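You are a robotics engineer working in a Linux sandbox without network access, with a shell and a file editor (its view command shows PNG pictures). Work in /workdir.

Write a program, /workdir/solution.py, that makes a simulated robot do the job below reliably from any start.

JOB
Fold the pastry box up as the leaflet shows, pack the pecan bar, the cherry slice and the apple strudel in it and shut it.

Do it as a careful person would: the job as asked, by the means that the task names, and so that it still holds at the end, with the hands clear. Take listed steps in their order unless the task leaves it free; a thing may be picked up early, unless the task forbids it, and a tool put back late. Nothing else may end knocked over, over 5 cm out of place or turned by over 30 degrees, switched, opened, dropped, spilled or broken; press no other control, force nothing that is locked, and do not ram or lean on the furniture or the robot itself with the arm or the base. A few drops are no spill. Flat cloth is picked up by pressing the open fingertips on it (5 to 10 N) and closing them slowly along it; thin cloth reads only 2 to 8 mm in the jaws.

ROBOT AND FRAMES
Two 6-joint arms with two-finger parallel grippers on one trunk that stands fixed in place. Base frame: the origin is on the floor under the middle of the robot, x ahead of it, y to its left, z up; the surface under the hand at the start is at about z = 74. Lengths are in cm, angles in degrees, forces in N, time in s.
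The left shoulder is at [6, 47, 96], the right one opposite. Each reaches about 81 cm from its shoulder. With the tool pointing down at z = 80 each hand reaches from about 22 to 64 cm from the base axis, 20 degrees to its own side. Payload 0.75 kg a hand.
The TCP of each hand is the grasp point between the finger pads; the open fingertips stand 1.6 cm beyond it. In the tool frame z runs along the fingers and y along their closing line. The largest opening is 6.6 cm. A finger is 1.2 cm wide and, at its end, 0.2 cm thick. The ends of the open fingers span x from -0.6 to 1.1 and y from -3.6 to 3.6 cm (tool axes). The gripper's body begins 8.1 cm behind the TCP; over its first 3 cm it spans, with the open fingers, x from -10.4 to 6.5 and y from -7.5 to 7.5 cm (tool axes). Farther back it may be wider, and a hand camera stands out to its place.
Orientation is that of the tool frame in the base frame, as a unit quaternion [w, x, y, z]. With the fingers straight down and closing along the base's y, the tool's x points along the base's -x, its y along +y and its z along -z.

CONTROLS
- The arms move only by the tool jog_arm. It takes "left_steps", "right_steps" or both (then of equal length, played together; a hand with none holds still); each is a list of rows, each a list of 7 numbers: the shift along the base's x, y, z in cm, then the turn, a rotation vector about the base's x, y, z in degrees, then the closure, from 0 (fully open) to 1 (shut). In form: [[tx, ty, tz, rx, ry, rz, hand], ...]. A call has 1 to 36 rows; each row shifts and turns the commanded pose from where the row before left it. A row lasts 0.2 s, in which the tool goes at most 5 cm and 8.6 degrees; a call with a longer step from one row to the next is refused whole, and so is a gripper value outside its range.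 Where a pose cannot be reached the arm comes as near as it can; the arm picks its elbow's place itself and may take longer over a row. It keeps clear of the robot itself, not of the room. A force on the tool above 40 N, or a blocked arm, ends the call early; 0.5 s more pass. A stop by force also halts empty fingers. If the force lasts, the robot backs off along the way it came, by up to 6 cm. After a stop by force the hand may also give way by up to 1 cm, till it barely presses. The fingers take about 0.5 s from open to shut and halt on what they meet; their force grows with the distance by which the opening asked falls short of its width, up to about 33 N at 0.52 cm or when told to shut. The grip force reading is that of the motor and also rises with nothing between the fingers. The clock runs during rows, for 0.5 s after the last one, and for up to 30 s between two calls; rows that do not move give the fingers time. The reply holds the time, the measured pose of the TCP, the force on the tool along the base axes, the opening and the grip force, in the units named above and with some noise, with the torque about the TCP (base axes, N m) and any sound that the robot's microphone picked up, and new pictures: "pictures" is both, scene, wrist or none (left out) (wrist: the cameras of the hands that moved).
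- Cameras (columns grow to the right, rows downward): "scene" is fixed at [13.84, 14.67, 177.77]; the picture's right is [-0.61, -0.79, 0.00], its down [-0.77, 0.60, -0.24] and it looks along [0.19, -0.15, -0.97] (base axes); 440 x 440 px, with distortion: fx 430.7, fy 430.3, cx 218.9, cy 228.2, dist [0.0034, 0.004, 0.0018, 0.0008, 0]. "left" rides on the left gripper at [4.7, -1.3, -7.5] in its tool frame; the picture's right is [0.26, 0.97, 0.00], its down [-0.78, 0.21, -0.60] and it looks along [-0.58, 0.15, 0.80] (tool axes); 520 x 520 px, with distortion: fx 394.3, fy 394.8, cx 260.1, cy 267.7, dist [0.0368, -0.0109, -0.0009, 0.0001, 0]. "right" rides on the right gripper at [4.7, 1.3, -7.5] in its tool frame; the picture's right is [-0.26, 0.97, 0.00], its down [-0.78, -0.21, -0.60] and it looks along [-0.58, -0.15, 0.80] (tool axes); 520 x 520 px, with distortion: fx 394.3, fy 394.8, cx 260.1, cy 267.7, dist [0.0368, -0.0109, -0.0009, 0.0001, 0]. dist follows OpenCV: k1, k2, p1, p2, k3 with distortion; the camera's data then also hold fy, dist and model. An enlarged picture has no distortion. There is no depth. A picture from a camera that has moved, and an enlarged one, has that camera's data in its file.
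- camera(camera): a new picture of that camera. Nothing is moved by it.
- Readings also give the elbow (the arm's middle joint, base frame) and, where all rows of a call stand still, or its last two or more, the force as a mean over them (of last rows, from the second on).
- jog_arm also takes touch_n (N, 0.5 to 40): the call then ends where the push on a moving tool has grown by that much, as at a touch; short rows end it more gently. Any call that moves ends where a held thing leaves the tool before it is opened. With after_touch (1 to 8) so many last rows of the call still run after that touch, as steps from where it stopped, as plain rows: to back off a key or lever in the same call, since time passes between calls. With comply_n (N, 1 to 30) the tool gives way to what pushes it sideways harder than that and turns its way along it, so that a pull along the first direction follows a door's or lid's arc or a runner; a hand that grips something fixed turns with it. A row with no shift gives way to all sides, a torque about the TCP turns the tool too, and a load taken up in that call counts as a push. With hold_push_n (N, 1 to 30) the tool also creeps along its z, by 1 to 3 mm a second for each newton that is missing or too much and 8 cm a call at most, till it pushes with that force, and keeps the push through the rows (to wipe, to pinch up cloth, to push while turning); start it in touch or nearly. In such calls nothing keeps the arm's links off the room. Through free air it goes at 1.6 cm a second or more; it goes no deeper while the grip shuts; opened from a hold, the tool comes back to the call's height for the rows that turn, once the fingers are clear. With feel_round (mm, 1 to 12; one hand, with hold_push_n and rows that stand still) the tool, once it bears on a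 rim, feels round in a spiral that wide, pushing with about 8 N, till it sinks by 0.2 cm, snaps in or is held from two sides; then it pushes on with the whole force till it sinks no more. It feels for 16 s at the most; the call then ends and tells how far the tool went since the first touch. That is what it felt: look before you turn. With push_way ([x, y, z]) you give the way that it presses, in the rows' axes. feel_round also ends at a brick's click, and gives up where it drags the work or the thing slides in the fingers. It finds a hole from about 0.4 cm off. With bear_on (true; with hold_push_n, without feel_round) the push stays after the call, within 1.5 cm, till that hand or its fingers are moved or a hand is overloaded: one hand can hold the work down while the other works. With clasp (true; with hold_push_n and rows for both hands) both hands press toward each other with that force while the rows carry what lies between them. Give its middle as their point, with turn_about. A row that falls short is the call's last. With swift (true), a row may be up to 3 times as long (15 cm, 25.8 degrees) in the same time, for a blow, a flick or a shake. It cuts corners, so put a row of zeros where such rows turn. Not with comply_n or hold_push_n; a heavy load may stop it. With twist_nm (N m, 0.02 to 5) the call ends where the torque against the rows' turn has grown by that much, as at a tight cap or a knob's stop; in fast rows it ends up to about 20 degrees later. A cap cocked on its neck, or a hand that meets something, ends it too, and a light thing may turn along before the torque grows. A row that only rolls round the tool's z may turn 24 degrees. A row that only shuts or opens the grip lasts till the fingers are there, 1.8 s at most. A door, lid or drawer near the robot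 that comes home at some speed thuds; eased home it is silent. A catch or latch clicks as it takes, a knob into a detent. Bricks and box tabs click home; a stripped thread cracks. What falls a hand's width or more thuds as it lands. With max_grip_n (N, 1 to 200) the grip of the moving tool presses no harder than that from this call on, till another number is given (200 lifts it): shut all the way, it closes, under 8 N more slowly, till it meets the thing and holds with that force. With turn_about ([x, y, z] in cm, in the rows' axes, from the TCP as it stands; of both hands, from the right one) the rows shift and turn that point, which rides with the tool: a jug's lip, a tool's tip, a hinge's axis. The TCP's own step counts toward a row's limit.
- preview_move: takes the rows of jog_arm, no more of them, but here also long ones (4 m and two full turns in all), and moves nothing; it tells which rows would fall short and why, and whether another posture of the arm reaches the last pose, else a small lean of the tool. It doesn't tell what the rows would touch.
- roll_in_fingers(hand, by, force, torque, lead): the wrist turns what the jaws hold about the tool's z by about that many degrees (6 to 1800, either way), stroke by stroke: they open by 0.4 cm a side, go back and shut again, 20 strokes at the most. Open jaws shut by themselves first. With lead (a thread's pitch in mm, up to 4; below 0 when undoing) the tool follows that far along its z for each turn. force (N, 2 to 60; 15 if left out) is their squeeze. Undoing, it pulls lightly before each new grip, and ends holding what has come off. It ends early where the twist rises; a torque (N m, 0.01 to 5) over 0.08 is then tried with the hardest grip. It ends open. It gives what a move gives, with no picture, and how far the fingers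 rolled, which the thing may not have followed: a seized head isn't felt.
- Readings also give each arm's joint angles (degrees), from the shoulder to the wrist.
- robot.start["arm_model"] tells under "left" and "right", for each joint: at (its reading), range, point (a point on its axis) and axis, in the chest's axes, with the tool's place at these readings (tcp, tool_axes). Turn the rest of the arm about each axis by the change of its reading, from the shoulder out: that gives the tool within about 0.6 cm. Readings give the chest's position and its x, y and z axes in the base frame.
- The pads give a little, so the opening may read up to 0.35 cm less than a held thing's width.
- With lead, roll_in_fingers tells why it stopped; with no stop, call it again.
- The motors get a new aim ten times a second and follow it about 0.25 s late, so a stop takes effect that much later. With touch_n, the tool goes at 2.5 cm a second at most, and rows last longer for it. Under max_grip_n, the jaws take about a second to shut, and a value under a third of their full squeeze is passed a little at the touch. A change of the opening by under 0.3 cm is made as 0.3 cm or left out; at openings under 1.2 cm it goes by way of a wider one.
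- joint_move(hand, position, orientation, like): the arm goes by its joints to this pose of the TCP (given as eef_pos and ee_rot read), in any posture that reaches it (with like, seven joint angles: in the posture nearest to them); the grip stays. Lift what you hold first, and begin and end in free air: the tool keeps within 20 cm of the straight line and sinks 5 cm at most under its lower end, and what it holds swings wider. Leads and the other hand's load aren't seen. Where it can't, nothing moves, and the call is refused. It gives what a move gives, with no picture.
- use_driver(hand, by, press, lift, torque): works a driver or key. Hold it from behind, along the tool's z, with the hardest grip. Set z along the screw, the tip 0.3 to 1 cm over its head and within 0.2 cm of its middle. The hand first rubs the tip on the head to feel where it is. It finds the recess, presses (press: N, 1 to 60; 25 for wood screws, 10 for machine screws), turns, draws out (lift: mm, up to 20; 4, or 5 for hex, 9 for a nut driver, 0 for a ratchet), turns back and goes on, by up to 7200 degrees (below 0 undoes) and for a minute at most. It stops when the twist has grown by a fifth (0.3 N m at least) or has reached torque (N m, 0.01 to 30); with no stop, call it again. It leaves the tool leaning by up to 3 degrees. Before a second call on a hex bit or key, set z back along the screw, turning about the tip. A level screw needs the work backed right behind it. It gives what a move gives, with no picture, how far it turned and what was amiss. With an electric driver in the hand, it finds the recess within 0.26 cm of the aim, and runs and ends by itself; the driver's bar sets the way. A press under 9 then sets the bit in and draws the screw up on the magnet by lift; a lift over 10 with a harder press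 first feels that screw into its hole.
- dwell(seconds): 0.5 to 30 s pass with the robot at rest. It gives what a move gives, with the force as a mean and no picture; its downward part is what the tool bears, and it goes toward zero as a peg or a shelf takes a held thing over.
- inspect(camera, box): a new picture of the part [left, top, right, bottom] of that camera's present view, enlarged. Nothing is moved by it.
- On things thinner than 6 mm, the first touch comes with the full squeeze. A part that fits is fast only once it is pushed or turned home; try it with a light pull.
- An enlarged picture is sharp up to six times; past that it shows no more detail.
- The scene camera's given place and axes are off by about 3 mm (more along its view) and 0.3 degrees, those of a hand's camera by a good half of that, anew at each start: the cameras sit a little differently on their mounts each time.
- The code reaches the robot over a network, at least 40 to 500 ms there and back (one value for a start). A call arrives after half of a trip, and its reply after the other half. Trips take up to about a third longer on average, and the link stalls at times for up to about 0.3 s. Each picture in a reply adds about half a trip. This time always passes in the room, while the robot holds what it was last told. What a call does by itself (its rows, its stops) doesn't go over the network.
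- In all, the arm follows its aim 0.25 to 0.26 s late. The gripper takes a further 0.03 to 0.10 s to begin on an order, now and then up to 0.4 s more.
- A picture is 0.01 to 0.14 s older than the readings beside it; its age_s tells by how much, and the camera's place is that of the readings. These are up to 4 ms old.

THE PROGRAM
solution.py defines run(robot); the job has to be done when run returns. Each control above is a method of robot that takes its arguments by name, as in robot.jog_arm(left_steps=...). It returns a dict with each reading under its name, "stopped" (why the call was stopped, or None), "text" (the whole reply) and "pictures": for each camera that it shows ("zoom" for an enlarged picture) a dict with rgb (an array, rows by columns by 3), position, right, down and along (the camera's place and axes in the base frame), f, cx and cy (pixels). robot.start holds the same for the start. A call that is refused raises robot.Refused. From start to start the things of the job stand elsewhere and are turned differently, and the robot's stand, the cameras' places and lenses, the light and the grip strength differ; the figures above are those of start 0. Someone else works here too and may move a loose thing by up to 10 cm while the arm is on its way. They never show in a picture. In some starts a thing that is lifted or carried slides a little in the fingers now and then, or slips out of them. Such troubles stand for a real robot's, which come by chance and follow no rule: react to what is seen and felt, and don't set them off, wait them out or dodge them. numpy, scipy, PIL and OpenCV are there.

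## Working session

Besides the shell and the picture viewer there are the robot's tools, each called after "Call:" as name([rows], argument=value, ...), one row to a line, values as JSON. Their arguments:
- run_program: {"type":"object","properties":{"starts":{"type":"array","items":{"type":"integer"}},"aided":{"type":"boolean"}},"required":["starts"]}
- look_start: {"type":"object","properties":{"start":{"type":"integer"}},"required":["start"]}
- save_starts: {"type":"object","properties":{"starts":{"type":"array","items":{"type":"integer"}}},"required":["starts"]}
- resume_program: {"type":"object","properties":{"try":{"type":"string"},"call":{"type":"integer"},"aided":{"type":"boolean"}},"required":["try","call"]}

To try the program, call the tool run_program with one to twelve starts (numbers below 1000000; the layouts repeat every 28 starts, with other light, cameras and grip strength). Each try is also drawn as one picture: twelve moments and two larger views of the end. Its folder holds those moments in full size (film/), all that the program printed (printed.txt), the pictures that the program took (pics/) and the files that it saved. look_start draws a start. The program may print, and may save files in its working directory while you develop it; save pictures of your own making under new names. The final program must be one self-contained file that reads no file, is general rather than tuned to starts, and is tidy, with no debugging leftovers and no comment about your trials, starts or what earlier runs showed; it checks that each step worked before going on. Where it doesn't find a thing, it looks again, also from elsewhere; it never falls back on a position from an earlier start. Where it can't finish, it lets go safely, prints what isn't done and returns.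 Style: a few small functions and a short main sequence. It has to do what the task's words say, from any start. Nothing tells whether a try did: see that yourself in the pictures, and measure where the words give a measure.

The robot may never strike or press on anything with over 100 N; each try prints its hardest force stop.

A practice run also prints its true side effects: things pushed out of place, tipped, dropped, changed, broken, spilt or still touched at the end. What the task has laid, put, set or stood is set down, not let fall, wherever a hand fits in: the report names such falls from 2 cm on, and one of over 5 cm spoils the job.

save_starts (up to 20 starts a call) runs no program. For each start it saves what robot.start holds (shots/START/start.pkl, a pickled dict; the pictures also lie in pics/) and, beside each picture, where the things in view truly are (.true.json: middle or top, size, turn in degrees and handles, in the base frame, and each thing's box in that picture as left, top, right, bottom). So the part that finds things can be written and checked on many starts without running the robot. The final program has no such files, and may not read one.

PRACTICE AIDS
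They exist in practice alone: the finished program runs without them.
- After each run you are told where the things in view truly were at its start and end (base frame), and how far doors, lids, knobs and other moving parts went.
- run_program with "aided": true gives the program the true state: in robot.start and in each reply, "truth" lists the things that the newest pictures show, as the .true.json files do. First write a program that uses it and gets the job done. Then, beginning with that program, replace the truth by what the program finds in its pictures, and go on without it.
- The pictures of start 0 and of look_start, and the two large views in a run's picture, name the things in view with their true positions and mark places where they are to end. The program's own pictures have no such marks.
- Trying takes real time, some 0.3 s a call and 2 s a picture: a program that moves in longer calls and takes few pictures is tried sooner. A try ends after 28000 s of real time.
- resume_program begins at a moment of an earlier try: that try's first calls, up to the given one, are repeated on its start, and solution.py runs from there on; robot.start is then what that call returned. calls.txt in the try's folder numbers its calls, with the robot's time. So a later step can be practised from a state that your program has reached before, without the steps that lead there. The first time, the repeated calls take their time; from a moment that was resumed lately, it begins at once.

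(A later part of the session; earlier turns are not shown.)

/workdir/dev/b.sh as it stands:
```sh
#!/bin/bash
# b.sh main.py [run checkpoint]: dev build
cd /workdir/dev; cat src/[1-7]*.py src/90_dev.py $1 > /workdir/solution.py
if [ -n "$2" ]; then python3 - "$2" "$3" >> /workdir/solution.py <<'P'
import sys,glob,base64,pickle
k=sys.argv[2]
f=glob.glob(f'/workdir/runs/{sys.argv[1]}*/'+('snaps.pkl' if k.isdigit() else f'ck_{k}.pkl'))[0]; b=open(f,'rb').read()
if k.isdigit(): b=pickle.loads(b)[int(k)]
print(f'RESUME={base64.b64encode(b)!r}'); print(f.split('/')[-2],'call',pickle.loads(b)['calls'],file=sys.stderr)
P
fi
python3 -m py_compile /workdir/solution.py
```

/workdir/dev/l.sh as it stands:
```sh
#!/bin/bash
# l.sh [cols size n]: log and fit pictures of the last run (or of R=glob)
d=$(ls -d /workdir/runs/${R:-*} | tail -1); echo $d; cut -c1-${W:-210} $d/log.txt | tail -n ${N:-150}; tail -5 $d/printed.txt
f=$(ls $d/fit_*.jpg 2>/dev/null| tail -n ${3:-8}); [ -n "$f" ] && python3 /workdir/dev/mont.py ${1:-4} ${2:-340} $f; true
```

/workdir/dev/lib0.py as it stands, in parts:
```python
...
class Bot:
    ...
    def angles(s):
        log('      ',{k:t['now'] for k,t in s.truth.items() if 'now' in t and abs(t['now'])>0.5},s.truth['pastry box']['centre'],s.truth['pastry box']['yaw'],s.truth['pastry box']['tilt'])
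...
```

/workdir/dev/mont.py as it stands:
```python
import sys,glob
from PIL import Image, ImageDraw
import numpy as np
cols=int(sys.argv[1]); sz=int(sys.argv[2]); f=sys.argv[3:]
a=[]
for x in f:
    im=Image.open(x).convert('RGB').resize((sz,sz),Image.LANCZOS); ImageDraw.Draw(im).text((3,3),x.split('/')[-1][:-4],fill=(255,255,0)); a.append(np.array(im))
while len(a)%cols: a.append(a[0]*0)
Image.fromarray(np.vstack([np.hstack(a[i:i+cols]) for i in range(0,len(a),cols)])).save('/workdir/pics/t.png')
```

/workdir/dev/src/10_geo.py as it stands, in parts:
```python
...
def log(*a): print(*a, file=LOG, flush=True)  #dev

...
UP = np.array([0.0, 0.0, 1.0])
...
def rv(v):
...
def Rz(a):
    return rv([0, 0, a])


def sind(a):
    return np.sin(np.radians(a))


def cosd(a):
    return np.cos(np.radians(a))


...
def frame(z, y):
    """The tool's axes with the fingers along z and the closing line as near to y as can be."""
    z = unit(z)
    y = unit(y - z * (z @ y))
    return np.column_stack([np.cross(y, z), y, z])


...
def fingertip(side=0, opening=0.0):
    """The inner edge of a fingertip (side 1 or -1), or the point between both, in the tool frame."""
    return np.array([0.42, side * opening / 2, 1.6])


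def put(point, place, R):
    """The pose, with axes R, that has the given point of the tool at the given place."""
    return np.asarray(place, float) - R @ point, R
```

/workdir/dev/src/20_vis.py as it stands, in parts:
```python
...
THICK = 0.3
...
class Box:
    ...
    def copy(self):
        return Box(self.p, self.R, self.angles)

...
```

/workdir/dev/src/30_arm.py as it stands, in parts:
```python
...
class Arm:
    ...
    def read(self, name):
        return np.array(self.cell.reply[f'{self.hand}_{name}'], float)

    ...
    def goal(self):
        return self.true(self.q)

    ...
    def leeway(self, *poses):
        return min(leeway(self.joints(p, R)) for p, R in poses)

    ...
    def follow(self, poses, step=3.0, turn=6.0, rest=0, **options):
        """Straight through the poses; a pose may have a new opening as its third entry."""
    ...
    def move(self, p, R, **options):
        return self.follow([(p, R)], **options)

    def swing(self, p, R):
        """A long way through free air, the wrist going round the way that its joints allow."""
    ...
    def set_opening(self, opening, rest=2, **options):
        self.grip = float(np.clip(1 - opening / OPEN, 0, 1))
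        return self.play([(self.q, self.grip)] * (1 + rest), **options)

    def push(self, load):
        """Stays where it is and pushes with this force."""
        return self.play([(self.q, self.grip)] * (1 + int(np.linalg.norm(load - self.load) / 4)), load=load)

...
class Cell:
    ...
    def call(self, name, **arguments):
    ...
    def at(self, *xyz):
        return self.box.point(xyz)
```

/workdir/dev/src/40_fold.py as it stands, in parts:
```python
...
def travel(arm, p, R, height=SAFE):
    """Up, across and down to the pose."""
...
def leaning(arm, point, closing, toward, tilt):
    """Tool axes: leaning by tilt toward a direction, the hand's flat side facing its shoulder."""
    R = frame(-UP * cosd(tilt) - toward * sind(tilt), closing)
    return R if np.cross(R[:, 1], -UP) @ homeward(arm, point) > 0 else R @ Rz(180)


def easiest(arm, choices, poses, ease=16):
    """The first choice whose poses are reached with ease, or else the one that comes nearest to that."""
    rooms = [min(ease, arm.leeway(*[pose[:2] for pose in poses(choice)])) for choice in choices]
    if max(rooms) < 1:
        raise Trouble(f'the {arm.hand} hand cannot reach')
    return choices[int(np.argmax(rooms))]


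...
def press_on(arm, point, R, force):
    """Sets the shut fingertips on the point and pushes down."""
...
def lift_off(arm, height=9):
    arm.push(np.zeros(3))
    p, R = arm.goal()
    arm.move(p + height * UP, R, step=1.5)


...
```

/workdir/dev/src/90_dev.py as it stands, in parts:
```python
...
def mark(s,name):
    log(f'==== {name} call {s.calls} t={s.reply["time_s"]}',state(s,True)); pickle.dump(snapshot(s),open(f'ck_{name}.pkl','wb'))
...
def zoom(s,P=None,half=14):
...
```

View /workdir/pics/t.png

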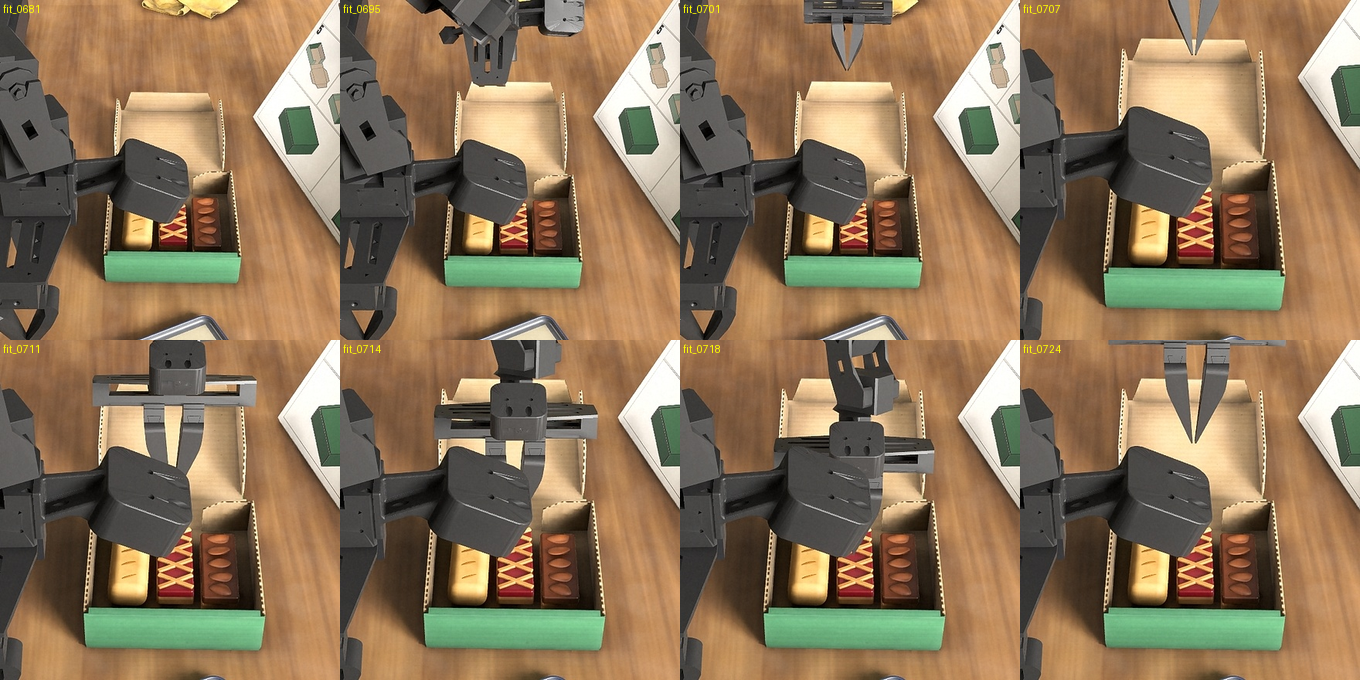

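```bash
cd /workdir/dev; cat > src/75_lid.py <<'P'


# ---------------------------------------------------------------- the lid
def lid_point(box, xyz, name, back, lid):
    box = box.copy()
    box.angles.update(back=back, lid=lid)
    return box.point(xyz, name)


def raise_poses(arm, box, top=70):
    X, Y, _ = box.R.T

    def poses(aside):
        R = leaning(arm, box.point([0, 30, 0]), Y, -X, aside)
        return [put(fingertip(), lid_point(box, [0, 32, THICK / 2], 'flap', 0.8 * a, 0.2 * a), rv(0.85 * a * X) @ R)
                for a in np.linspace(0, top, 4)]
    return poses(easiest(arm, range(0, 30, 3), poses))


def raise_lid(cell):
    arm = cell.left
    first, *others = raise_poses(arm, cell.box)
    travel(arm, first[0] + 5 * UP, first[1])
    arm.set_opening(4, 0, max_grip_n=8)
    arm.move(*first, step=1)
    arm.set_opening(0, 4)
    for pose in others:
        arm.move(*pose, step=1, turn=3)
    arm.set_opening(3)


def shut_poses(arm, box):
    X, Y, _ = box.R.T
    stations = [(3, 1, 21, 50), (4, 1, 15.5, 50), (25, 5, 14, 50), (45, 8, 12.5, 50), (65, 12, 11.5, 45), (80, 20, 11.5, 45), (90, 30, 12, 45), (90, 40, 12.3, 45), (90, 50, 12.6, 45),
                (90, 60, 13, 45), (89, 70, 13, 45), (88, 76, 13, 45), (87, 80, 13, 45), (88, 85, 13, 45), (90, 90, 13, 45)]

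    def poses(aside):
        upright = leaning(arm, box.point([0, 15, 0]), X, -X, aside)
        return [put(fingertip(), lid_point(box, [0, 13.4 + u, -0.35], 'lid', back, lid), rv(-tilt * X) @ upright)
                for back, lid, u, tilt in stations]
    return poses(easiest(arm, range(0, 30, 3), poses))


def guard(cell):
    arm, (X, Y, _) = cell.right, cell.box.R.T
    point = cell.at(0, -8.1, 5.15)
    R = frame(-UP * cosd(45) + Y * sind(45), X)
    log('guard', arm.leeway(put(fingertip(), point, R)), arm.leeway(put(fingertip(), point, R @ Rz(180))), R[:, 0])  #dev
    press_on(arm, point, R, 8)
P
cat > m1.py <<'P'
def main(cell):
    L,Rr=cell.left,cell.right
    cell.verbose=1
    guard(cell)
    cell.zoom(cell.at(0,8,5),24)
    raise_lid(cell); cell.mark('raised')
    P=shut_poses(L,cell.box); Y=cell.box.R[:,1]
    L.swing(P[0][0]+18*UP,P[0][1]); L.set_opening(0.2,0,max_grip_n=11)
    L.move(*P[0]); cell.zoom(cell.at(0,8,5),24); cell.mark('under')
    for i,p in enumerate(P):
        L.move(*p,step=0.8,turn=3)
        if i in(5,8,11,14): cell.zoom(cell.at(0,4,5),18)
    cell.mark('pressed')
    lift_off(Rr,2); Rr.move(Rr.goal()[0]-8*Y+3*UP,Rr.goal()[1])
    L.push(-8*UP); L.push(-8*UP); lift_off(L,14); L.push(0*UP); cell.zoom(cell.at(0,4,5),18)
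P
./b.sh m1.py 064 680
```

```text
064_start15 call 680
```

Call:
resume_program(try="064_start15", call=680, aided=true)

```text
start 15: the program ran to its end; ended at 1328 s after 49 calls; force stops 0; side effects: pastry tray was pushed out of place; bake box lid is still touched; picture: runs/065_start15/film.png
truly, at the start (base frame, cm): pastry box middle [40.1, 19.1, 74.1], turned 15.0 degrees; pecan bar middle [47.5, -34.0, 75.6], turned 115.0 degrees; pastry box inside top [40.1, 19.3, 74.3], turned 15.0 degrees; cherry slice middle [44.4, -27.3, 75.5], turned 115.0 degrees; apple strudel middle [41.2, -20.6, 75.8], turned 113.0 degrees; pastry box front wall middle [42.9, 8.3, 74.1], turned to -0.0 degrees (shut 90.0, open 0.0); pastry box left side middle [29.8, 16.4, 74.1], turned to 0.0 degrees (shut 90.0, open 0.0); pastry box wall top middle [43.6, 5.8, 74.1], turned to -0.0 degrees (shut 90.0, open 0.0); pastry box left front ear middle [32.7, 5.4, 74.1], turned to -0.0 degrees (shut 90.0, open 0.0); pastry box inner wall middle [44.2, 3.3, 74.1], turned to -0.0 degrees (shut 90.0, open 0.0); pastry box right side middle [50.4, 21.8, 74.1], turned to 0.0 degrees (shut 90.0, open 0.0); pastry box back wall middle [37.3, 29.9, 74.1], turned to -0.0 degrees (shut 90.0, open 0.0); pastry box right front ear middle [53.3, 10.7, 74.1], turned to -0.0 degrees (shut 90.0, open 0.0); pastry box left back ear middle [27.0, 27.2, 74.1], turned to 0.0 degrees (shut 90.0, open 0.0); pastry box right back ear middle [47.6, 32.5, 74.1], turned to 0.0 degrees (shut 90.0, open 0.0); pastry box lid middle [34.6, 40.2, 74.1], turned to 0.0 degrees (shut 90.0, open 0.0)
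truly, at the end (base frame, cm): pastry box middle [43.6, -14.8, 74.1], turned 2.0 degrees; pecan bar middle [48.8, -13.4, 75.5], turned -180.0 degrees; cherry slice middle [44.2, -12.5, 75.4], turned -179.0 degrees; apple strudel middle [39.2, -13.6, 75.7], turned -180.0 degrees; pastry box lid flap middle [43.2, -4.0, 93.6], turned to 76.3 degrees (shut 90.0, open 0.0); pastry box lid middle [43.1, -2.1, 84.8], turned to 61.4 degrees (shut 90.0, open 0.0); pastry box wall top middle [44.0, -23.4, 78.7], turned to 79.9 degrees (shut 90.0, open 0.0); pastry box left side middle [35.2, -15.2, 76.4], turned to 88.6 degrees (shut 90.0, open 0.0); pastry box inner wall middle [44.0, -23.0, 76.6], turned to 99.0 degrees (shut 90.0, open 0.0); pastry box front wall middle [44.0, -23.7, 76.4], turned to 89.5 degrees (shut 90.0, open 0.0); pastry box left lid wing middle [35.0, -4.2, 85.1], turned to 80.3 degrees (shut 90.0, open 0.0); pastry box left back ear middle [37.4, -6.6, 76.5], turned to 93.2 degrees (shut 90.0, open 0.0); pastry box right lid wing middle [51.3, -3.5, 85.1], turned to 86.7 degrees (shut 90.0, open 0.0); pastry box right side middle [52.1, -14.5, 76.4], turned to 88.8 degrees (shut 90.0, open 0.0); pastry box right back ear middle [49.2, -6.1, 76.4], turned to 93.1 degrees (shut 90.0, open 0.0); pastry box back wall middle [43.2, -3.9, 75.3], turned to 29.5 degrees (shut 90.0, open 0.0)
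truly, parts that move: pastry box front wall turns from 90 (shut) to 0 (open) degrees: -0 at the start, -0 to 90.7 on the way, 89.5 at the end; pastry box left side turns from 90 (shut) to 0 (open) degrees: 0 at the start, 0 to 88.7 on the way, 88.6 at the end; pastry box wall top turns from 90 (shut) to 0 (open) degrees: -0 at the start, -0 to 80.2 on the way, 79.9 at the end; pastry box left front ear turns from 90 (shut) to 0 (open) degrees: -0 at the start, -0 to -0 on the way, -0 at the end; pastry box inner wall turns from 90 (shut) to 0 (open) degrees: -0 at the start, -0 to 99.7 on the way, 99 at the end; pastry box right side turns from 90 (shut) to 0 (open) degrees: 0 at the start, 0 to 88.8 on the way, 88.8 at the end; pastry box back wall turns from 90 (shut) to 0 (open) degrees: -0 at the start, -0 to 45 on the way, 29.5 at the end; pastry box right front ear turns from 90 (shut) to 0 (open) degrees: -0 at the start, -0 to -0 on the way, -0 at the end
```

```bash
cd /workdir/dev; ./l.sh 4 340 8
```

```text
/workdir/runs/065_start15
guard 30.90494632168295 30.89038050841843 [0.02 0.71 0.71]
681r 0.1,-8.1,13.1 e0.1,-0.0,-0.0 F-5,-5,2 w6.56/0  front=89.5 top=79.2 inner=99.7 flap=93.7 left=88.6 LFE=89.6 LBE=93.6 LW=83.6 right=88.6 RFE=89.6 RBE=93.4 RW=86.7 @42.4,2.0,-2 
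682r 0.1,-8.1,13.2 e0.1,0.0,-0.0 F-5,-5,2 w6.56/0   
683r 0.2,-8.0,13.1 e0.2,0.1,-0.0 F-5,-3,0 w0.19/0   
684r 0.0,-8.2,6.0 e0.0,-0.1,-0.2 F-1,-1,3 w0.19/0   
685r -0.0,-8.1,5.5 e-0.0,0.0,0.3 F-5,-7,10 w0.19/0  front=90.5 
686r 0.0,-8.0,5.4 e0.0,0.1,0.3 F-7,-7,16 w0.19/0   
688l -0.0,29.8,12.8 e-0.0,-0.2,0.5 F2,-1,2 w6.59/0   
689l -0.1,29.9,7.2 e-0.1,-0.1,0.3 F1,0,3 w6.59/0   
690l -0.2,30.0,7.0 e-0.2,-0.1,0.1 F0,-1,2 w3.90/0   
691l -0.2,29.9,2.2 e-0.2,-0.2,0.2 F2,-1,5 w3.90/0   
692l -0.2,30.2,1.9 e-0.2,0.1,-0.0 F-0,1,4 w0.26/7  flap=90.9 
693l -0.0,28.0,9.8 e-0.0,0.2,-0.0 F1,1,-5 w0.26/8  lid=11.7 flap=85.7 
694l 0.0,22.6,16.1 e0.0,0.0,-0.1 F-6,8,-0 w0.26/8  lid=31.9 flap=78.5 
695l 0.1,15.4,19.9 e0.1,-0.0,-0.3 F-6,12,-1 w0.26/7  lid=42.9 flap=72.6 
696l -0.0,15.3,19.9 e-0.0,-0.1,-0.2 F-6,8,0 w3.04/0  back=5.0 lid=11.9 
==== raised call 696 t=1271.6 front=90.6 top=79.3 inner=99.6 back=5.0 lid=11.9 flap=72.6 left=88.7 LFE=89.6 LBE=93.6 LW=83.6 right=88.7 RFE=89.6 RBE=93.4 RW=86.7 @42.5,2.1,-2
697l -0.8,28.7,19.2 e-0.0,-6.6,-0.1 F12,-3,-0 w3.04/0  flap=76.2 
698l 0.0,34.5,19.3 e-0.0,0.1,-0.1 F9,1,-2 w3.04/0   
699l -0.0,34.4,19.3 e-0.0,0.0,-0.1 F6,1,-3 w0.19/0   
700l -0.2,34.4,1.4 e-0.2,0.0,0.0 F-6,-0,4 w0.19/0   
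==== under call 701 t=1288.2 front=90.6 top=79.3 inner=99.6 back=5.0 lid=11.9 flap=76.2 left=88.7 LFE=89.6 LBE=93.6 LW=83.5 right=88.7 RFE=89.6 RBE=93.4 RW=86.7 @42.5,2.1,-2
702l -0.1,34.5,1.3 e-0.1,0.1,-0.0 F-5,-0,4 w0.19/0   
703l -0.2,29.0,1.2 e-0.2,0.1,-0.1 F7,1,-6 w0.19/0   
704l -0.1,25.6,8.4 e-0.1,0.2,-0.2 F5,0,-6 w0.19/0  back=14.4 lid=23.7 
705l 0.1,20.2,12.9 e0.1,0.2,-0.1 F1,2,-7 w0.19/0  back=24.2 lid=36.0 
706l 0.4,14.2,15.3 e0.3,0.4,-0.0 F0,1,-4 w0.19/0  back=36.5 lid=49.3 
707l 0.5,8.4,16.2 e0.4,0.2,0.2 F-7,4,1 w0.19/0  back=40.5 lid=68.6 
709l 2.2,5.4,16.1 e2.1,2.0,0.8 F-10,18,8 w0.26/1  back=43.5 lid=73.7 LW=83.1 @43.9,1.5,-7 z74.3 tilt1 
710l 3.9,4.7,15.9 e3.8,3.3,1.5 F-8,21,14 w0.22/1  back=45.0 lid=72.7 LW=82.6 @45.1,0.8,-11 
711l 0.2,-1.1,14.1 e0.2,-0.6,0.9 F-3,-1,2 w0.19/0  front=89.5 top=80.2 inner=98.8 lid=73.4 LBE=93.2 LW=81.7 RBE=93.1 @42.3,-6.3,-5 
713l 1.0,-1.8,12.6 e1.0,0.3,1.0 F-7,10,7 w0.22/0  back=41.8 lid=74.8 LW=81.3 @42.6,-7.8,-4 
714l 1.0,-2.8,10.7 e0.9,0.2,0.9 F-7,8,6 w0.19/1  LW=80.7 @42.8,-9.8,-2 
715l 0.9,-3.1,9.7 e0.9,0.2,0.9 F-6,7,6 w0.19/0  back=39.5 lid=76.3 @43.0,-10.8,0 
717l 0.9,-3.2,9.0 e0.9,0.2,1.0 F-6,7,8 w0.19/0  back=37.8 lid=77.4 @43.0,-11.3,0 
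718l 1.0,-3.6,7.8 e1.0,0.2,1.1 F-8,9,9 w0.19/0  back=34.3 lid=79.8 @43.2,-12.4,1 
719l 1.6,-4.0,7.6 e1.5,0.2,2.5 F-10,15,19 w0.19/0   
==== pressed call 720 t=1316.0 front=89.5 top=80.1 inner=98.9 back=34.5 lid=79.8 flap=76.3 left=88.5 LFE=89.6 LBE=93.2 LW=80.3 right=88.8 RFE=89.6 RBE=93.1 RW=86.7 @43.5,-12.9,0
721r 0.2,-8.8,4.1 e0.2,-0.7,-1.1 F0,-3,4 w0.19/0   
722r -0.1,-8.2,6.7 e-0.1,-0.1,-0.4 F4,4,-6 w0.19/0  back=33.2 lid=71.0 @43.6,-14.7,2 
723r 0.1,-16.1,10.0 e0.1,0.0,-0.1 F6,4,-6 w0.19/0   
724l 0.4,-3.8,4.6 e0.4,0.3,-0.5 F0,2,3 w0.19/0  lid=66.6 
725l 0.4,-3.8,4.6 e0.4,0.3,-0.6 F1,1,4 w0.19/0  lid=66.3 
726l 0.4,-3.8,4.6 e0.4,0.3,-0.5 F-5,4,0 w0.19/0  lid=65.1 
727l 0.4,-4.2,19.0 e0.3,-0.1,-0.1 F2,-2,-5 w0.19/0  lid=61.9 
728l 0.3,-4.2,19.2 e0.3,-0.1,0.1 F5,-3,-5 w0.19/0  lid=61.4 
==== end call 729 t 1327.9 front=89.5 top=79.9 inner=99.0 back=33.4 lid=61.4 flap=76.3 left=88.6 LFE=89.6 LBE=93.2 LW=80.3 right=88.8 RFE=89.6 RBE=93.1 RW=86.7 @43.6,-14.8,2
```

View /workdir/pics/t.png

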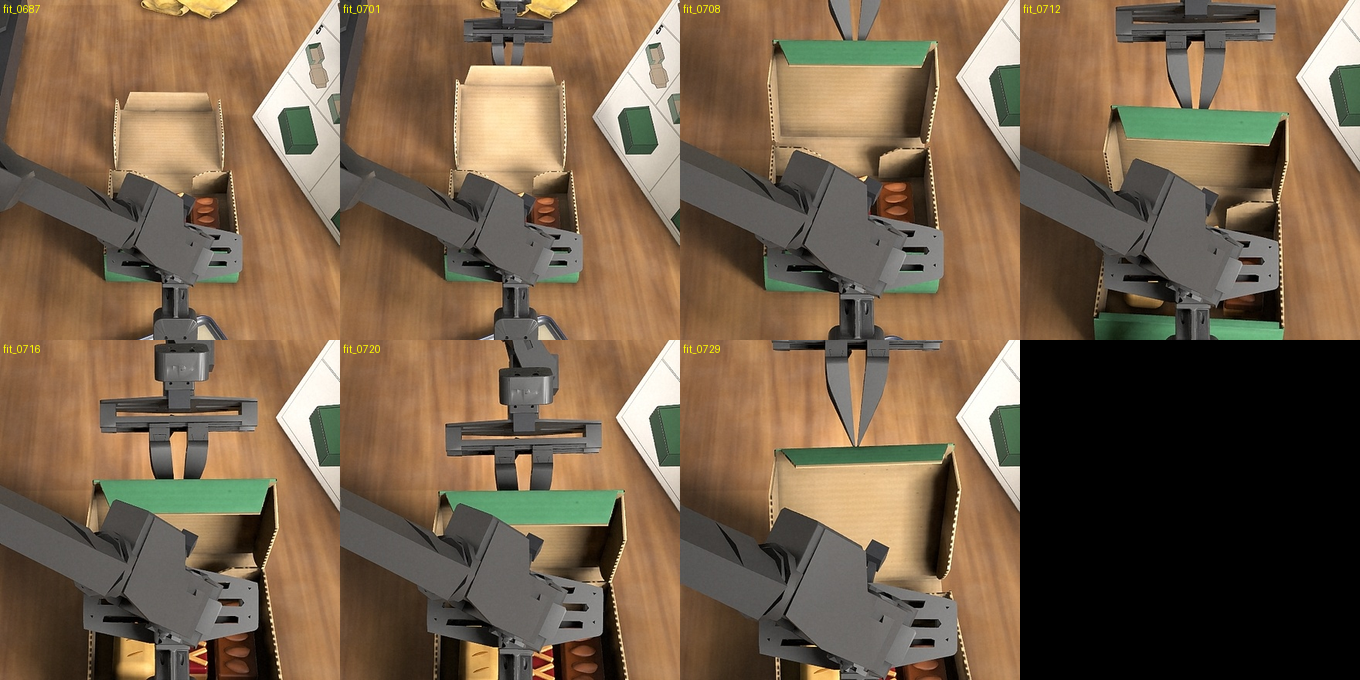

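```bash
cd /workdir/dev; python3 - <<'P'
s=open('src/75_lid.py').read()
a=s.index('def lid_point'); b=s.index('def raise_lid')
s=s[:a]+'''def lid_point(box, xyz, name, **angles):
    box = box.copy()
    box.angles.update(angles)
    return box.point(xyz, name)


def raise_poses(arm, box):
    X, Y, _ = box.R.T
    stations = ((0, 0, 95), (3, 14, 98), (7, 28, 99), (10, 40, 99))

    def poses(aside):
        R = leaning(arm, box.point([0, 30, 0]), Y, -X, aside)
        return [put(fingertip(), lid_point(box, [0, 32, THICK / 2], 'flap', back=back, lid=lid, flap=flap),
                    rv((back + lid + flap - 90) * X) @ R) for back, lid, flap in stations]
    return poses(easiest(arm, range(0, 30, 3), poses))


'''+s[b:]
a=s.index('    stations = [(3, 1, 21'); b=s.index('    def poses(aside):\n        upright')
s=s[:a]+'''    stations = [(3, 1, 21, 50), (3, 1, 15, 50), (14, 20, 14.5, 50), (26, 32, 14.5, 50), (38, 42, 14, 50), (50, 38, 7, 50), (62, 33, 3.5, 50), (78, 33, 3.2, 50),
                (91, 33, 3.2, 45), (91, 45, 3.8, 45), (91, 60, 5, 45), (90, 72, 7, 45), (90, 78, 9, 45), (90, 82, 10.5, 45), (90, 86, 12, 45), (90, 90, 13, 45)]

'''+s[b:]
s=s.replace("'lid', back, lid), rv(-tilt","'lid', back=back, lid=lid), rv(-tilt")
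open('src/75_lid.py','w').write(s)
P
cat > m1.py <<'P'
def main(cell):
    L,Rr=cell.left,cell.right
    cell.verbose=1
    guard(cell)
    raise_lid(cell); cell.mark('raised')
    P=shut_poses(L,cell.box); Y=cell.box.R[:,1]
    L.swing(P[0][0]+14*UP,P[0][1]); L.set_opening(0.2,0,max_grip_n=11)
    L.move(*P[0]); cell.call('camera',camera='scene'); cell.mark('under')
    for i,p in enumerate(P):
        L.move(*p,step=0.8,turn=3)
        if i in(4,6,8,10,12,13,15): cell.zoom(cell.at(0,4,5),18); cell.call('camera',camera='scene')
        if np.linalg.norm(L.pose()[0]-L.goal()[0])>1.5: break
    cell.mark('pressed')
    lift_off(Rr,2); Rr.move(Rr.goal()[0]-8*Y+3*UP,Rr.goal()[1])
    L.push(-8*UP); L.push(-8*UP); lift_off(L,14); L.push(0*UP); cell.zoom(cell.at(0,4,5),18)
P
./b.sh m1.py 064 680
```

```text
064_start15 call 680
```

Call:
resume_program(try="064_start15", call=680, aided=true)

```text
start 15: the program ran to its end; ended at 1326 s after 52 calls; force stops 0; side effects: none; picture: runs/066_start15/film.png
truly, at the start (base frame, cm): pastry box middle [40.1, 19.1, 74.1], turned 15.0 degrees; pecan bar middle [47.5, -34.0, 75.6], turned 115.0 degrees; pastry box inside top [40.1, 19.3, 74.3], turned 15.0 degrees; cherry slice middle [44.4, -27.3, 75.5], turned 115.0 degrees; apple strudel middle [41.2, -20.6, 75.8], turned 113.0 degrees; pastry box front wall middle [42.9, 8.3, 74.1], turned to -0.0 degrees (shut 90.0, open 0.0); pastry box left side middle [29.8, 16.4, 74.1], turned to 0.0 degrees (shut 90.0, open 0.0); pastry box wall top middle [43.6, 5.8, 74.1], turned to -0.0 degrees (shut 90.0, open 0.0); pastry box left front ear middle [32.7, 5.4, 74.1], turned to -0.0 degrees (shut 90.0, open 0.0); pastry box inner wall middle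 [44.2, 3.3, 74.1], turned to -0.0 degrees (shut 90.0, open 0.0); pastry box right side middle [50.4, 21.8, 74.1], turned to 0.0 degrees (shut 90.0, open 0.0); pastry box back wall middle [37.3, 29.9, 74.1], turned to -0.0 degrees (shut 90.0, open 0.0); pastry box right front ear middle [53.3, 10.7, 74.1], turned to -0.0 degrees (shut 90.0, open 0.0); pastry box left back ear middle [27.0, 27.2, 74.1], turned to 0.0 degrees (shut 90.0, open 0.0); pastry box right back ear middle [47.6, 32.5, 74.1], turned to 0.0 degrees (shut 90.0, open 0.0); pastry box lid middle [34.6, 40.2, 74.1], turned to 0.0 degrees (shut 90.0, open 0.0)
truly, at the end (base frame, cm): pastry box middle [42.6, 1.4, 74.1], turned -3.0 degrees; pecan bar middle [47.4, 1.7, 75.5], turned 177.0 degrees; cherry slice middle [42.9, 2.9, 75.4], turned 177.0 degrees; apple strudel middle [38.1, 2.4, 75.7], turned 175.0 degrees; pastry box lid flap middle [43.1, 10.4, 94.7], turned to 76.2 degrees (shut 90.0, open 0.0); pastry box wall top middle [42.1, -7.2, 78.7], turned to 79.3 degrees (shut 90.0, open 0.0); pastry box front wall middle [42.0, -7.5, 76.4], turned to 89.5 degrees (shut 90.0, open 0.0); pastry box inner wall middle [42.1, -6.8, 76.6], turned to 99.6 degrees (shut 90.0, open 0.0); pastry box lid middle [43.2, 12.7, 86.0], turned to 43.7 degrees (shut 90.0, open 0.0); pastry box left lid wing middle [35.0, 11.4, 86.2], turned to 83.7 degrees (shut 90.0, open 0.0); pastry box right lid wing middle [51.2, 10.5, 86.2], turned to 86.8 degrees (shut 90.0, open 0.0); baking tray middle [44.4, -27.3, 74.5], turned 115.0 degrees; pastry box right side middle [51.0, 0.9, 76.4], turned to 88.7 degrees (shut 90.0, open 0.0); pastry box left side middle [34.1, 1.9, 76.4], turned to 88.7 degrees (shut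 90.0, open 0.0); pastry box left back ear middle [37.2, 10.1, 76.4], turned to 93.8 degrees (shut 90.0, open 0.0); pastry box right back ear middle [49.0, 9.4, 76.4], turned to 93.7 degrees (shut 90.0, open 0.0)
truly, parts that move: pastry box front wall turns from 90 (shut) to 0 (open) degrees: -0 at the start, -0 to 90.6 on the way, 89.5 at the end; pastry box left side turns from 90 (shut) to 0 (open) degrees: 0 at the start, 0 to 88.7 on the way, 88.7 at the end; pastry box wall top turns from 90 (shut) to 0 (open) degrees: -0 at the start, -0 to 79.3 on the way, 79.3 at the end; pastry box left front ear turns from 90 (shut) to 0 (open) degrees: -0 at the start, -0 to -0 on the way, -0 at the end; pastry box inner wall turns from 90 (shut) to 0 (open) degrees: -0 at the start, -0 to 99.7 on the way, 99.6 at the end; pastry box right side turns from 90 (shut) to 0 (open) degrees: 0 at the start, 0 to 88.7 on the way, 88.7 at the end; pastry box back wall turns from 90 (shut) to 0 (open) degrees: -0 at the start, -0 to 91.1 on the way, 90.7 at the end; pastry box right front ear turns from 90 (shut) to 0 (open) degrees: -0 at the start, -0 to -0 on the way, -0 at the end
```

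```bash
cd /workdir/dev; ./l.sh 4 340 8
```

```text
/workdir/runs/066_start15
guard 30.90494632168295 30.89038050841843 [0.02 0.71 0.71]
681r 0.1,-8.2,13.2 e0.1,-0.1,-0.0 F-5,-5,2 w6.56/0  front=89.5 top=79.2 inner=99.7 flap=93.7 left=88.6 LFE=89.6 LBE=93.6 LW=83.6 right=88.6 RFE=89.6 RBE=93.4 RW=86.7 @42.4,2.0,-2 
682r 0.1,-8.1,13.1 e0.1,-0.0,-0.0 F-5,-5,2 w6.56/0   
683r 0.3,-8.0,13.1 e0.3,0.1,-0.0 F-2,-2,2 w0.19/0   
684r 0.2,-8.2,6.0 e0.2,-0.1,-0.1 F0,-1,4 w0.19/0   
685r 0.1,-8.1,5.5 e0.1,-0.0,0.3 F-6,-5,9 w0.19/0  front=90.4 
686r 0.1,-8.1,5.5 e0.1,0.0,0.3 F-5,-6,14 w0.19/0   
687l -0.1,29.9,12.5 e-0.1,-0.1,0.1 F1,-0,3 w6.59/0   
688l -0.1,29.8,7.1 e-0.1,-0.2,0.2 F1,0,4 w6.59/0   
689l -0.2,30.0,6.9 e-0.2,-0.1,-0.0 F-1,0,2 w4.19/0   
690l -0.1,29.9,2.1 e-0.1,-0.1,0.1 F1,-0,4 w3.90/0   
691l -0.1,30.1,1.9 e-0.1,0.0,-0.0 F-1,1,3 w0.26/8  flap=95.0 
692l -0.1,28.8,6.9 e-0.1,0.1,-0.0 F-6,6,2 w0.26/8  back=7.8 lid=7.7 flap=99.3 
693l 0.0,26.3,11.5 e0.0,0.4,-0.1 F-8,8,2 w0.26/7  back=14.5 lid=17.7 flap=102.2 
694l 0.1,23.0,14.6 e0.1,0.4,-0.1 F-9,11,3 w0.26/7  back=11.5 lid=37.3 flap=101.1 
695l -0.1,22.4,14.6 e-0.1,-0.2,-0.1 F-6,6,2 w2.94/0  lid=8.0 flap=93.9 
==== raised call 695 t=1268.8 front=90.6 top=79.3 inner=99.7 lid=8.0 flap=93.9 left=88.7 LFE=89.6 LBE=93.6 LW=83.6 right=88.7 RFE=89.6 RBE=93.4 RW=86.7 @42.5,2.0,-2
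696l -0.9,30.9,14.7 e0.0,-4.4,-0.6 F12,-1,-2 w2.94/0   
697l -0.1,34.5,15.2 e-0.1,0.1,-0.1 F9,2,-4 w2.94/0   
698l -0.1,34.5,15.3 e-0.1,0.1,-0.0 F2,-0,-2 w0.19/0   
699l -0.2,34.5,1.4 e-0.2,0.1,0.0 F-5,-1,4 w0.19/0   
==== under call 700 t=1285.7 front=90.6 top=79.3 inner=99.7 lid=8.0 flap=93.9 left=88.7 LFE=89.6 LBE=93.6 LW=83.5 right=88.7 RFE=89.6 RBE=93.4 RW=86.7 @42.5,2.0,-2
701l -0.1,34.5,1.3 e-0.1,0.1,-0.0 F-4,-1,4 w0.19/0   
702l 0.1,29.8,0.7 e0.1,1.4,-0.2 F-0,7,4 w0.22/1   
703l -0.2,25.8,8.6 e-0.2,0.2,-0.3 F3,0,-7 w0.19/0  back=9.8 lid=28.4 
704l -0.0,21.3,14.0 e-0.1,0.2,-0.2 F1,1,-6 w0.19/0  back=22.7 lid=36.5 
705l 0.3,15.7,16.7 e0.3,0.3,0.1 F-1,1,-5 w0.19/0  back=36.8 lid=42.9 
708l 0.4,13.0,10.6 e0.4,0.5,0.0 F-6,4,3 w0.19/0  back=45.0 
709l 0.4,11.9,7.7 e0.4,0.6,0.0 F-5,5,3 w0.19/0  back=53.9 lid=40.8 
712l 0.4,9.6,7.8 e0.4,0.4,0.1 F-6,5,2 w0.19/0  back=71.4 lid=38.7 
713l 0.5,7.9,7.8 e0.5,0.4,0.2 F-7,5,4 w0.19/0  back=85.5 lid=35.3 
716l 0.5,7.0,7.7 e0.4,0.6,0.0 F-6,6,2 w0.19/0  back=90.7 lid=35.9 
717l 0.8,5.7,7.6 e0.7,1.0,0.1 F-7,8,4 w0.22/1  lid=50.5 LW=85.7 RBE=93.8 
720l 0.7,3.0,7.6 e0.7,0.6,0.3 F-6,7,4 w0.19/0  lid=66.1 LBE=94.3 LW=86.6 RBE=94.2 
721l 1.2,1.3,7.6 e1.2,1.1,0.6 F-9,13,9 w0.26/1  back=91.0 lid=70.3 LBE=98.7 RBE=98.6 
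==== pressed call 723 t=1313.0 front=90.6 top=79.3 inner=99.6 back=91.0 lid=70.5 flap=94.7 left=88.7 LFE=89.6 LBE=100.3 LW=86.8 right=88.7 RFE=89.6 RBE=100.3 RW=86.8 @42.7,2.0,-3
724r 0.3,-8.1,5.5 e0.3,0.0,0.3 F-2,-4,8 w0.19/0  flap=95.0 LBE=102.8 RBE=102.8 
725r 0.0,-8.6,5.9 e0.0,-0.5,-1.2 F8,6,-13 w0.22/1  front=89.5 lid=68.9 flap=93.8 LBE=102.5 RBE=102.5 @42.6,1.5,-3 
726r 0.1,-16.1,10.0 e0.1,-0.0,-0.2 F7,5,-6 w0.19/0  lid=71.7 flap=75.4 LBE=101.1 RBE=101.1 
727l 0.4,0.5,6.7 e0.4,0.2,-0.3 F3,-1,4 w0.19/0  lid=78.0 flap=74.8 LBE=97.1 RBE=97.1 
728l 0.4,0.5,6.7 e0.3,0.2,-0.3 F-0,1,4 w0.19/0  flap=74.3 LBE=96.4 RBE=96.4 
729l 0.4,0.4,6.8 e0.3,0.1,-0.2 F-0,0,-1 w0.19/0  lid=77.9 flap=74.9 LBE=95.6 RBE=95.6 
730l 0.2,0.2,21.0 e0.2,-0.0,-0.0 F1,-2,-5 w0.19/0  lid=43.7 flap=76.2 LBE=93.8 LW=83.7 
731l 0.2,0.2,21.0 e0.2,-0.0,0.0 F1,-2,-5 w0.19/0   
==== end call 732 t 1325.4 front=89.5 top=79.3 inner=99.6 back=90.7 lid=43.7 flap=76.2 left=88.7 LFE=89.6 LBE=93.8 LW=83.7 right=88.7 RFE=89.6 RBE=95.6 RW=86.8 @42.6,1.4,-3
```

View /workdir/pics/t.png

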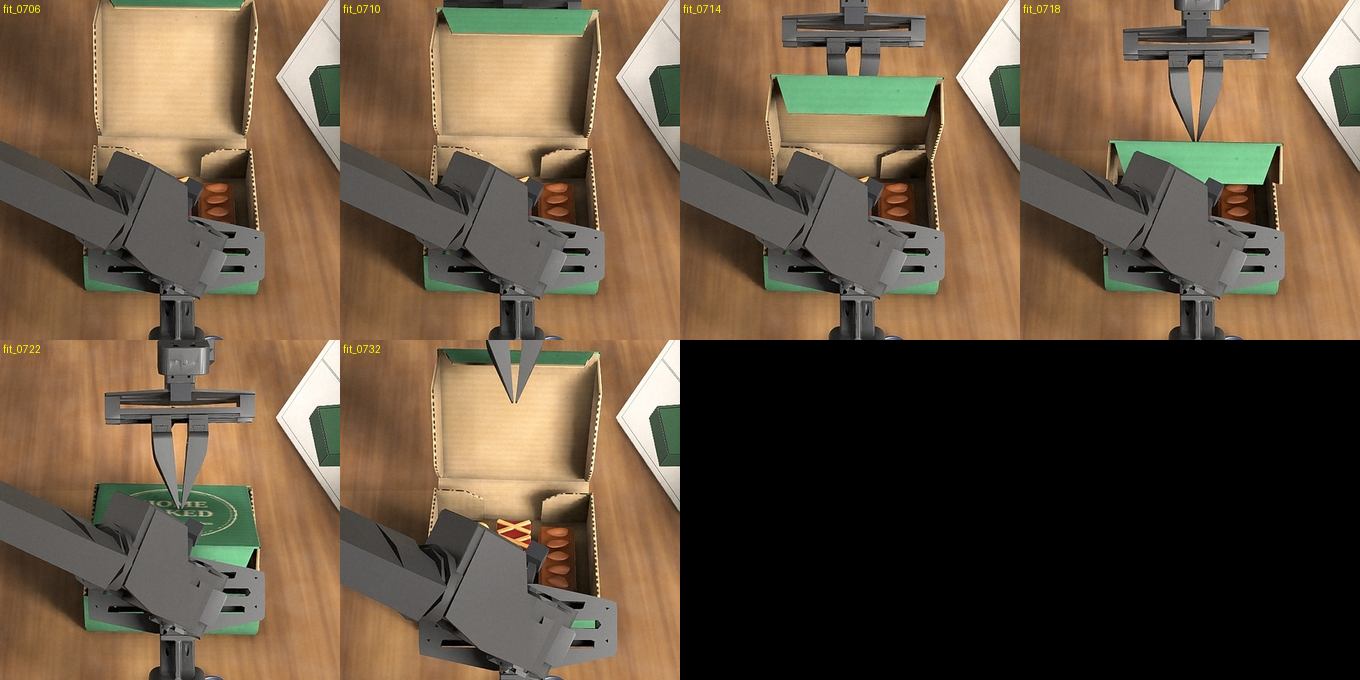

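```bash
cd /workdir/dev; python3 - <<'P'
s=open('src/75_lid.py').read()
s=s.replace("((0, 0, 95), (3, 14, 98), (7, 28, 99), (10, 40, 99))","((0, 0, 95), (2, 16, 97), (4, 32, 97), (5, 47, 97))")
s=s.replace("(3, 1, 21, 50), (3, 1, 15, 50)","(3, 1.5, 21, 48), (3, 3.5, 15, 48)")
a=s.index('def guard')
s=s[:a]+'''def guard_pose(cell, opening, lift=0.0):
    arm, Y = cell.right, cell.box.R[:, 1]
    point = cell.at(0, -8.5, 5.0 + lift)
    R = leaning(arm, point, Y, -Y, 45)
    return put(fingertip(-np.sign(R[2, 1]), opening), point, R)


def guard(cell):
    p, R = guard_pose(cell, 0)
    press_on(cell.right, p + R @ fingertip(), R, 8)
'''
open('src/75_lid.py','w').write(s)
P
cat > m1.py <<'P'
def main(cell):
    L,Rr=cell.left,cell.right
    cell.verbose=1
    guard(cell)
    raise_lid(cell); cell.mark('raised')
    P=shut_poses(L,cell.box); Y=cell.box.R[:,1]
    L.swing(P[0][0]+14*UP,P[0][1]); L.set_opening(0.2,0,max_grip_n=11)
    L.move(*P[0]); cell.call('camera',camera='scene'); cell.mark('under')
    for i,p in enumerate(P):
        L.move(*p,step=0.8,turn=3)
        if i==12:
            cell.mark('landed'); cell.zoom(cell.at(0,0,5),14); cell.call('camera',camera='scene')
            Rr.follow([(*guard_pose(cell,1.5),1.5)],step=0.2,rest=2)
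        if i==13: Rr.follow([(*guard_pose(cell,0.2),0.2)],step=0.2,rest=2)
        if i in(12,13,15): cell.zoom(cell.at(0,0,5),14); cell.call('camera',camera='scene')
        if np.linalg.norm(L.pose()[0]-L.goal()[0])>1.8: break
    cell.mark('pressed')
    Rr.push(0*UP); Rr.move(Rr.goal()[0]-8*Y+8*UP,Rr.goal()[1])
    for f in (5,10,15): L.move(*L.goal(),rest=3,load=-f*UP)
    cell.zoom(cell.at(0,0,5),14); cell.call('camera',camera='scene')
    lift_off(L,14); L.push(0*UP); cell.zoom(cell.at(0,4,5),18)
P
./b.sh m1.py 064 680
```

```text
064_start15 call 680
```

Call:
resume_program(try="064_start15", call=680, aided=true)

```text
start 15: the program ran to its end; ended at 1315 s after 38 calls; force stops 0; side effects: none; picture: runs/067_start15/film.png
truly, at the start (base frame, cm): pastry box middle [40.1, 19.1, 74.1], turned 15.0 degrees; pecan bar middle [47.5, -34.0, 75.6], turned 115.0 degrees; pastry box inside top [40.1, 19.3, 74.3], turned 15.0 degrees; cherry slice middle [44.4, -27.3, 75.5], turned 115.0 degrees; apple strudel middle [41.2, -20.6, 75.8], turned 113.0 degrees; pastry box front wall middle [42.9, 8.3, 74.1], turned to -0.0 degrees (shut 90.0, open 0.0); pastry box left side middle [29.8, 16.4, 74.1], turned to 0.0 degrees (shut 90.0, open 0.0); pastry box wall top middle [43.6, 5.8, 74.1], turned to -0.0 degrees (shut 90.0, open 0.0); pastry box left front ear middle [32.7, 5.4, 74.1], turned to -0.0 degrees (shut 90.0, open 0.0); pastry box inner wall middle [44.2, 3.3, 74.1], turned to -0.0 degrees (shut 90.0, open 0.0); pastry box right side middle [50.4, 21.8, 74.1], turned to 0.0 degrees (shut 90.0, open 0.0); pastry box back wall middle [37.3, 29.9, 74.1], turned to -0.0 degrees (shut 90.0, open 0.0); pastry box right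 front ear middle [53.3, 10.7, 74.1], turned to -0.0 degrees (shut 90.0, open 0.0); pastry box left back ear middle [27.0, 27.2, 74.1], turned to 0.0 degrees (shut 90.0, open 0.0); pastry box right back ear middle [47.6, 32.5, 74.1], turned to 0.0 degrees (shut 90.0, open 0.0); pastry box lid middle [34.6, 40.2, 74.1], turned to 0.0 degrees (shut 90.0, open 0.0)
truly, at the end (base frame, cm): pastry box middle [42.6, -3.3, 74.1], turned -2.0 degrees; pecan bar middle [47.4, -2.9, 75.5], turned 178.0 degrees; pastry box inside top [42.6, -3.1, 74.3], turned -2.0 degrees; cherry slice middle [42.8, -1.9, 75.4], turned 179.0 degrees; apple strudel middle [38.1, -2.5, 75.7], turned 177.0 degrees; pastry box wall top middle [42.3, -11.9, 78.7], turned to 79.2 degrees (shut 90.0, open 0.0); pastry box front wall middle [42.3, -12.2, 76.4], turned to 89.5 degrees (shut 90.0, open 0.0); pastry box inner wall middle [42.3, -11.5, 76.6], turned to 99.7 degrees (shut 90.0, open 0.0); pastry box lid flap middle [43.4, 20.7, 87.2], turned to 93.9 degrees (shut 90.0, open 0.0); pastry box lid middle [43.3, 16.1, 80.1], turned to 44.7 degrees (shut 90.0, open 0.0); pastry box left lid wing middle [35.1, 15.4, 81.5], turned to 83.5 degrees (shut 90.0, open 0.0); pastry box right lid wing middle [51.3, 14.8, 81.5], turned to 86.7 degrees (shut 90.0, open 0.0); baking tray middle [44.4, -27.3, 74.5], turned 115.0 degrees; pastry box left side middle [34.1, -3.0, 76.4], turned to 88.7 degrees (shut 90.0, open 0.0); pastry box right side middle [51.0, -3.6, 76.4], turned to 88.7 degrees (shut 90.0, open 0.0); pastry box left back ear middle [37.0, 5.3, 76.4], turned to 93.9 degrees (shut 90.0, open 0.0)
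truly, parts that move: pastry box front wall turns from 90 (shut) to 0 (open) degrees: -0 at the start, -0 to 90.6 on the way, 89.5 at the end; pastry box left side turns from 90 (shut) to 0 (open) degrees: 0 at the start, 0 to 88.7 on the way, 88.7 at the end; pastry box wall top turns from 90 (shut) to 0 (open) degrees: -0 at the start, -0 to 79.3 on the way, 79.2 at the end; pastry box left front ear turns from 90 (shut) to 0 (open) degrees: -0 at the start, -0 to -0 on the way, -0 at the end; pastry box inner wall turns from 90 (shut) to 0 (open) degrees: -0 at the start, -0 to 99.7 on the way, 99.7 at the end; pastry box right side turns from 90 (shut) to 0 (open) degrees: 0 at the start, 0 to 88.7 on the way, 88.7 at the end; pastry box back wall turns from 90 (shut) to 0 (open) degrees: -0 at the start, -0 to 13.4 on the way, 5.3 at the end; pastry box right front ear turns from 90 (shut) to 0 (open) degrees: -0 at the start, -0 to -0 on the way, -0 at the end
```

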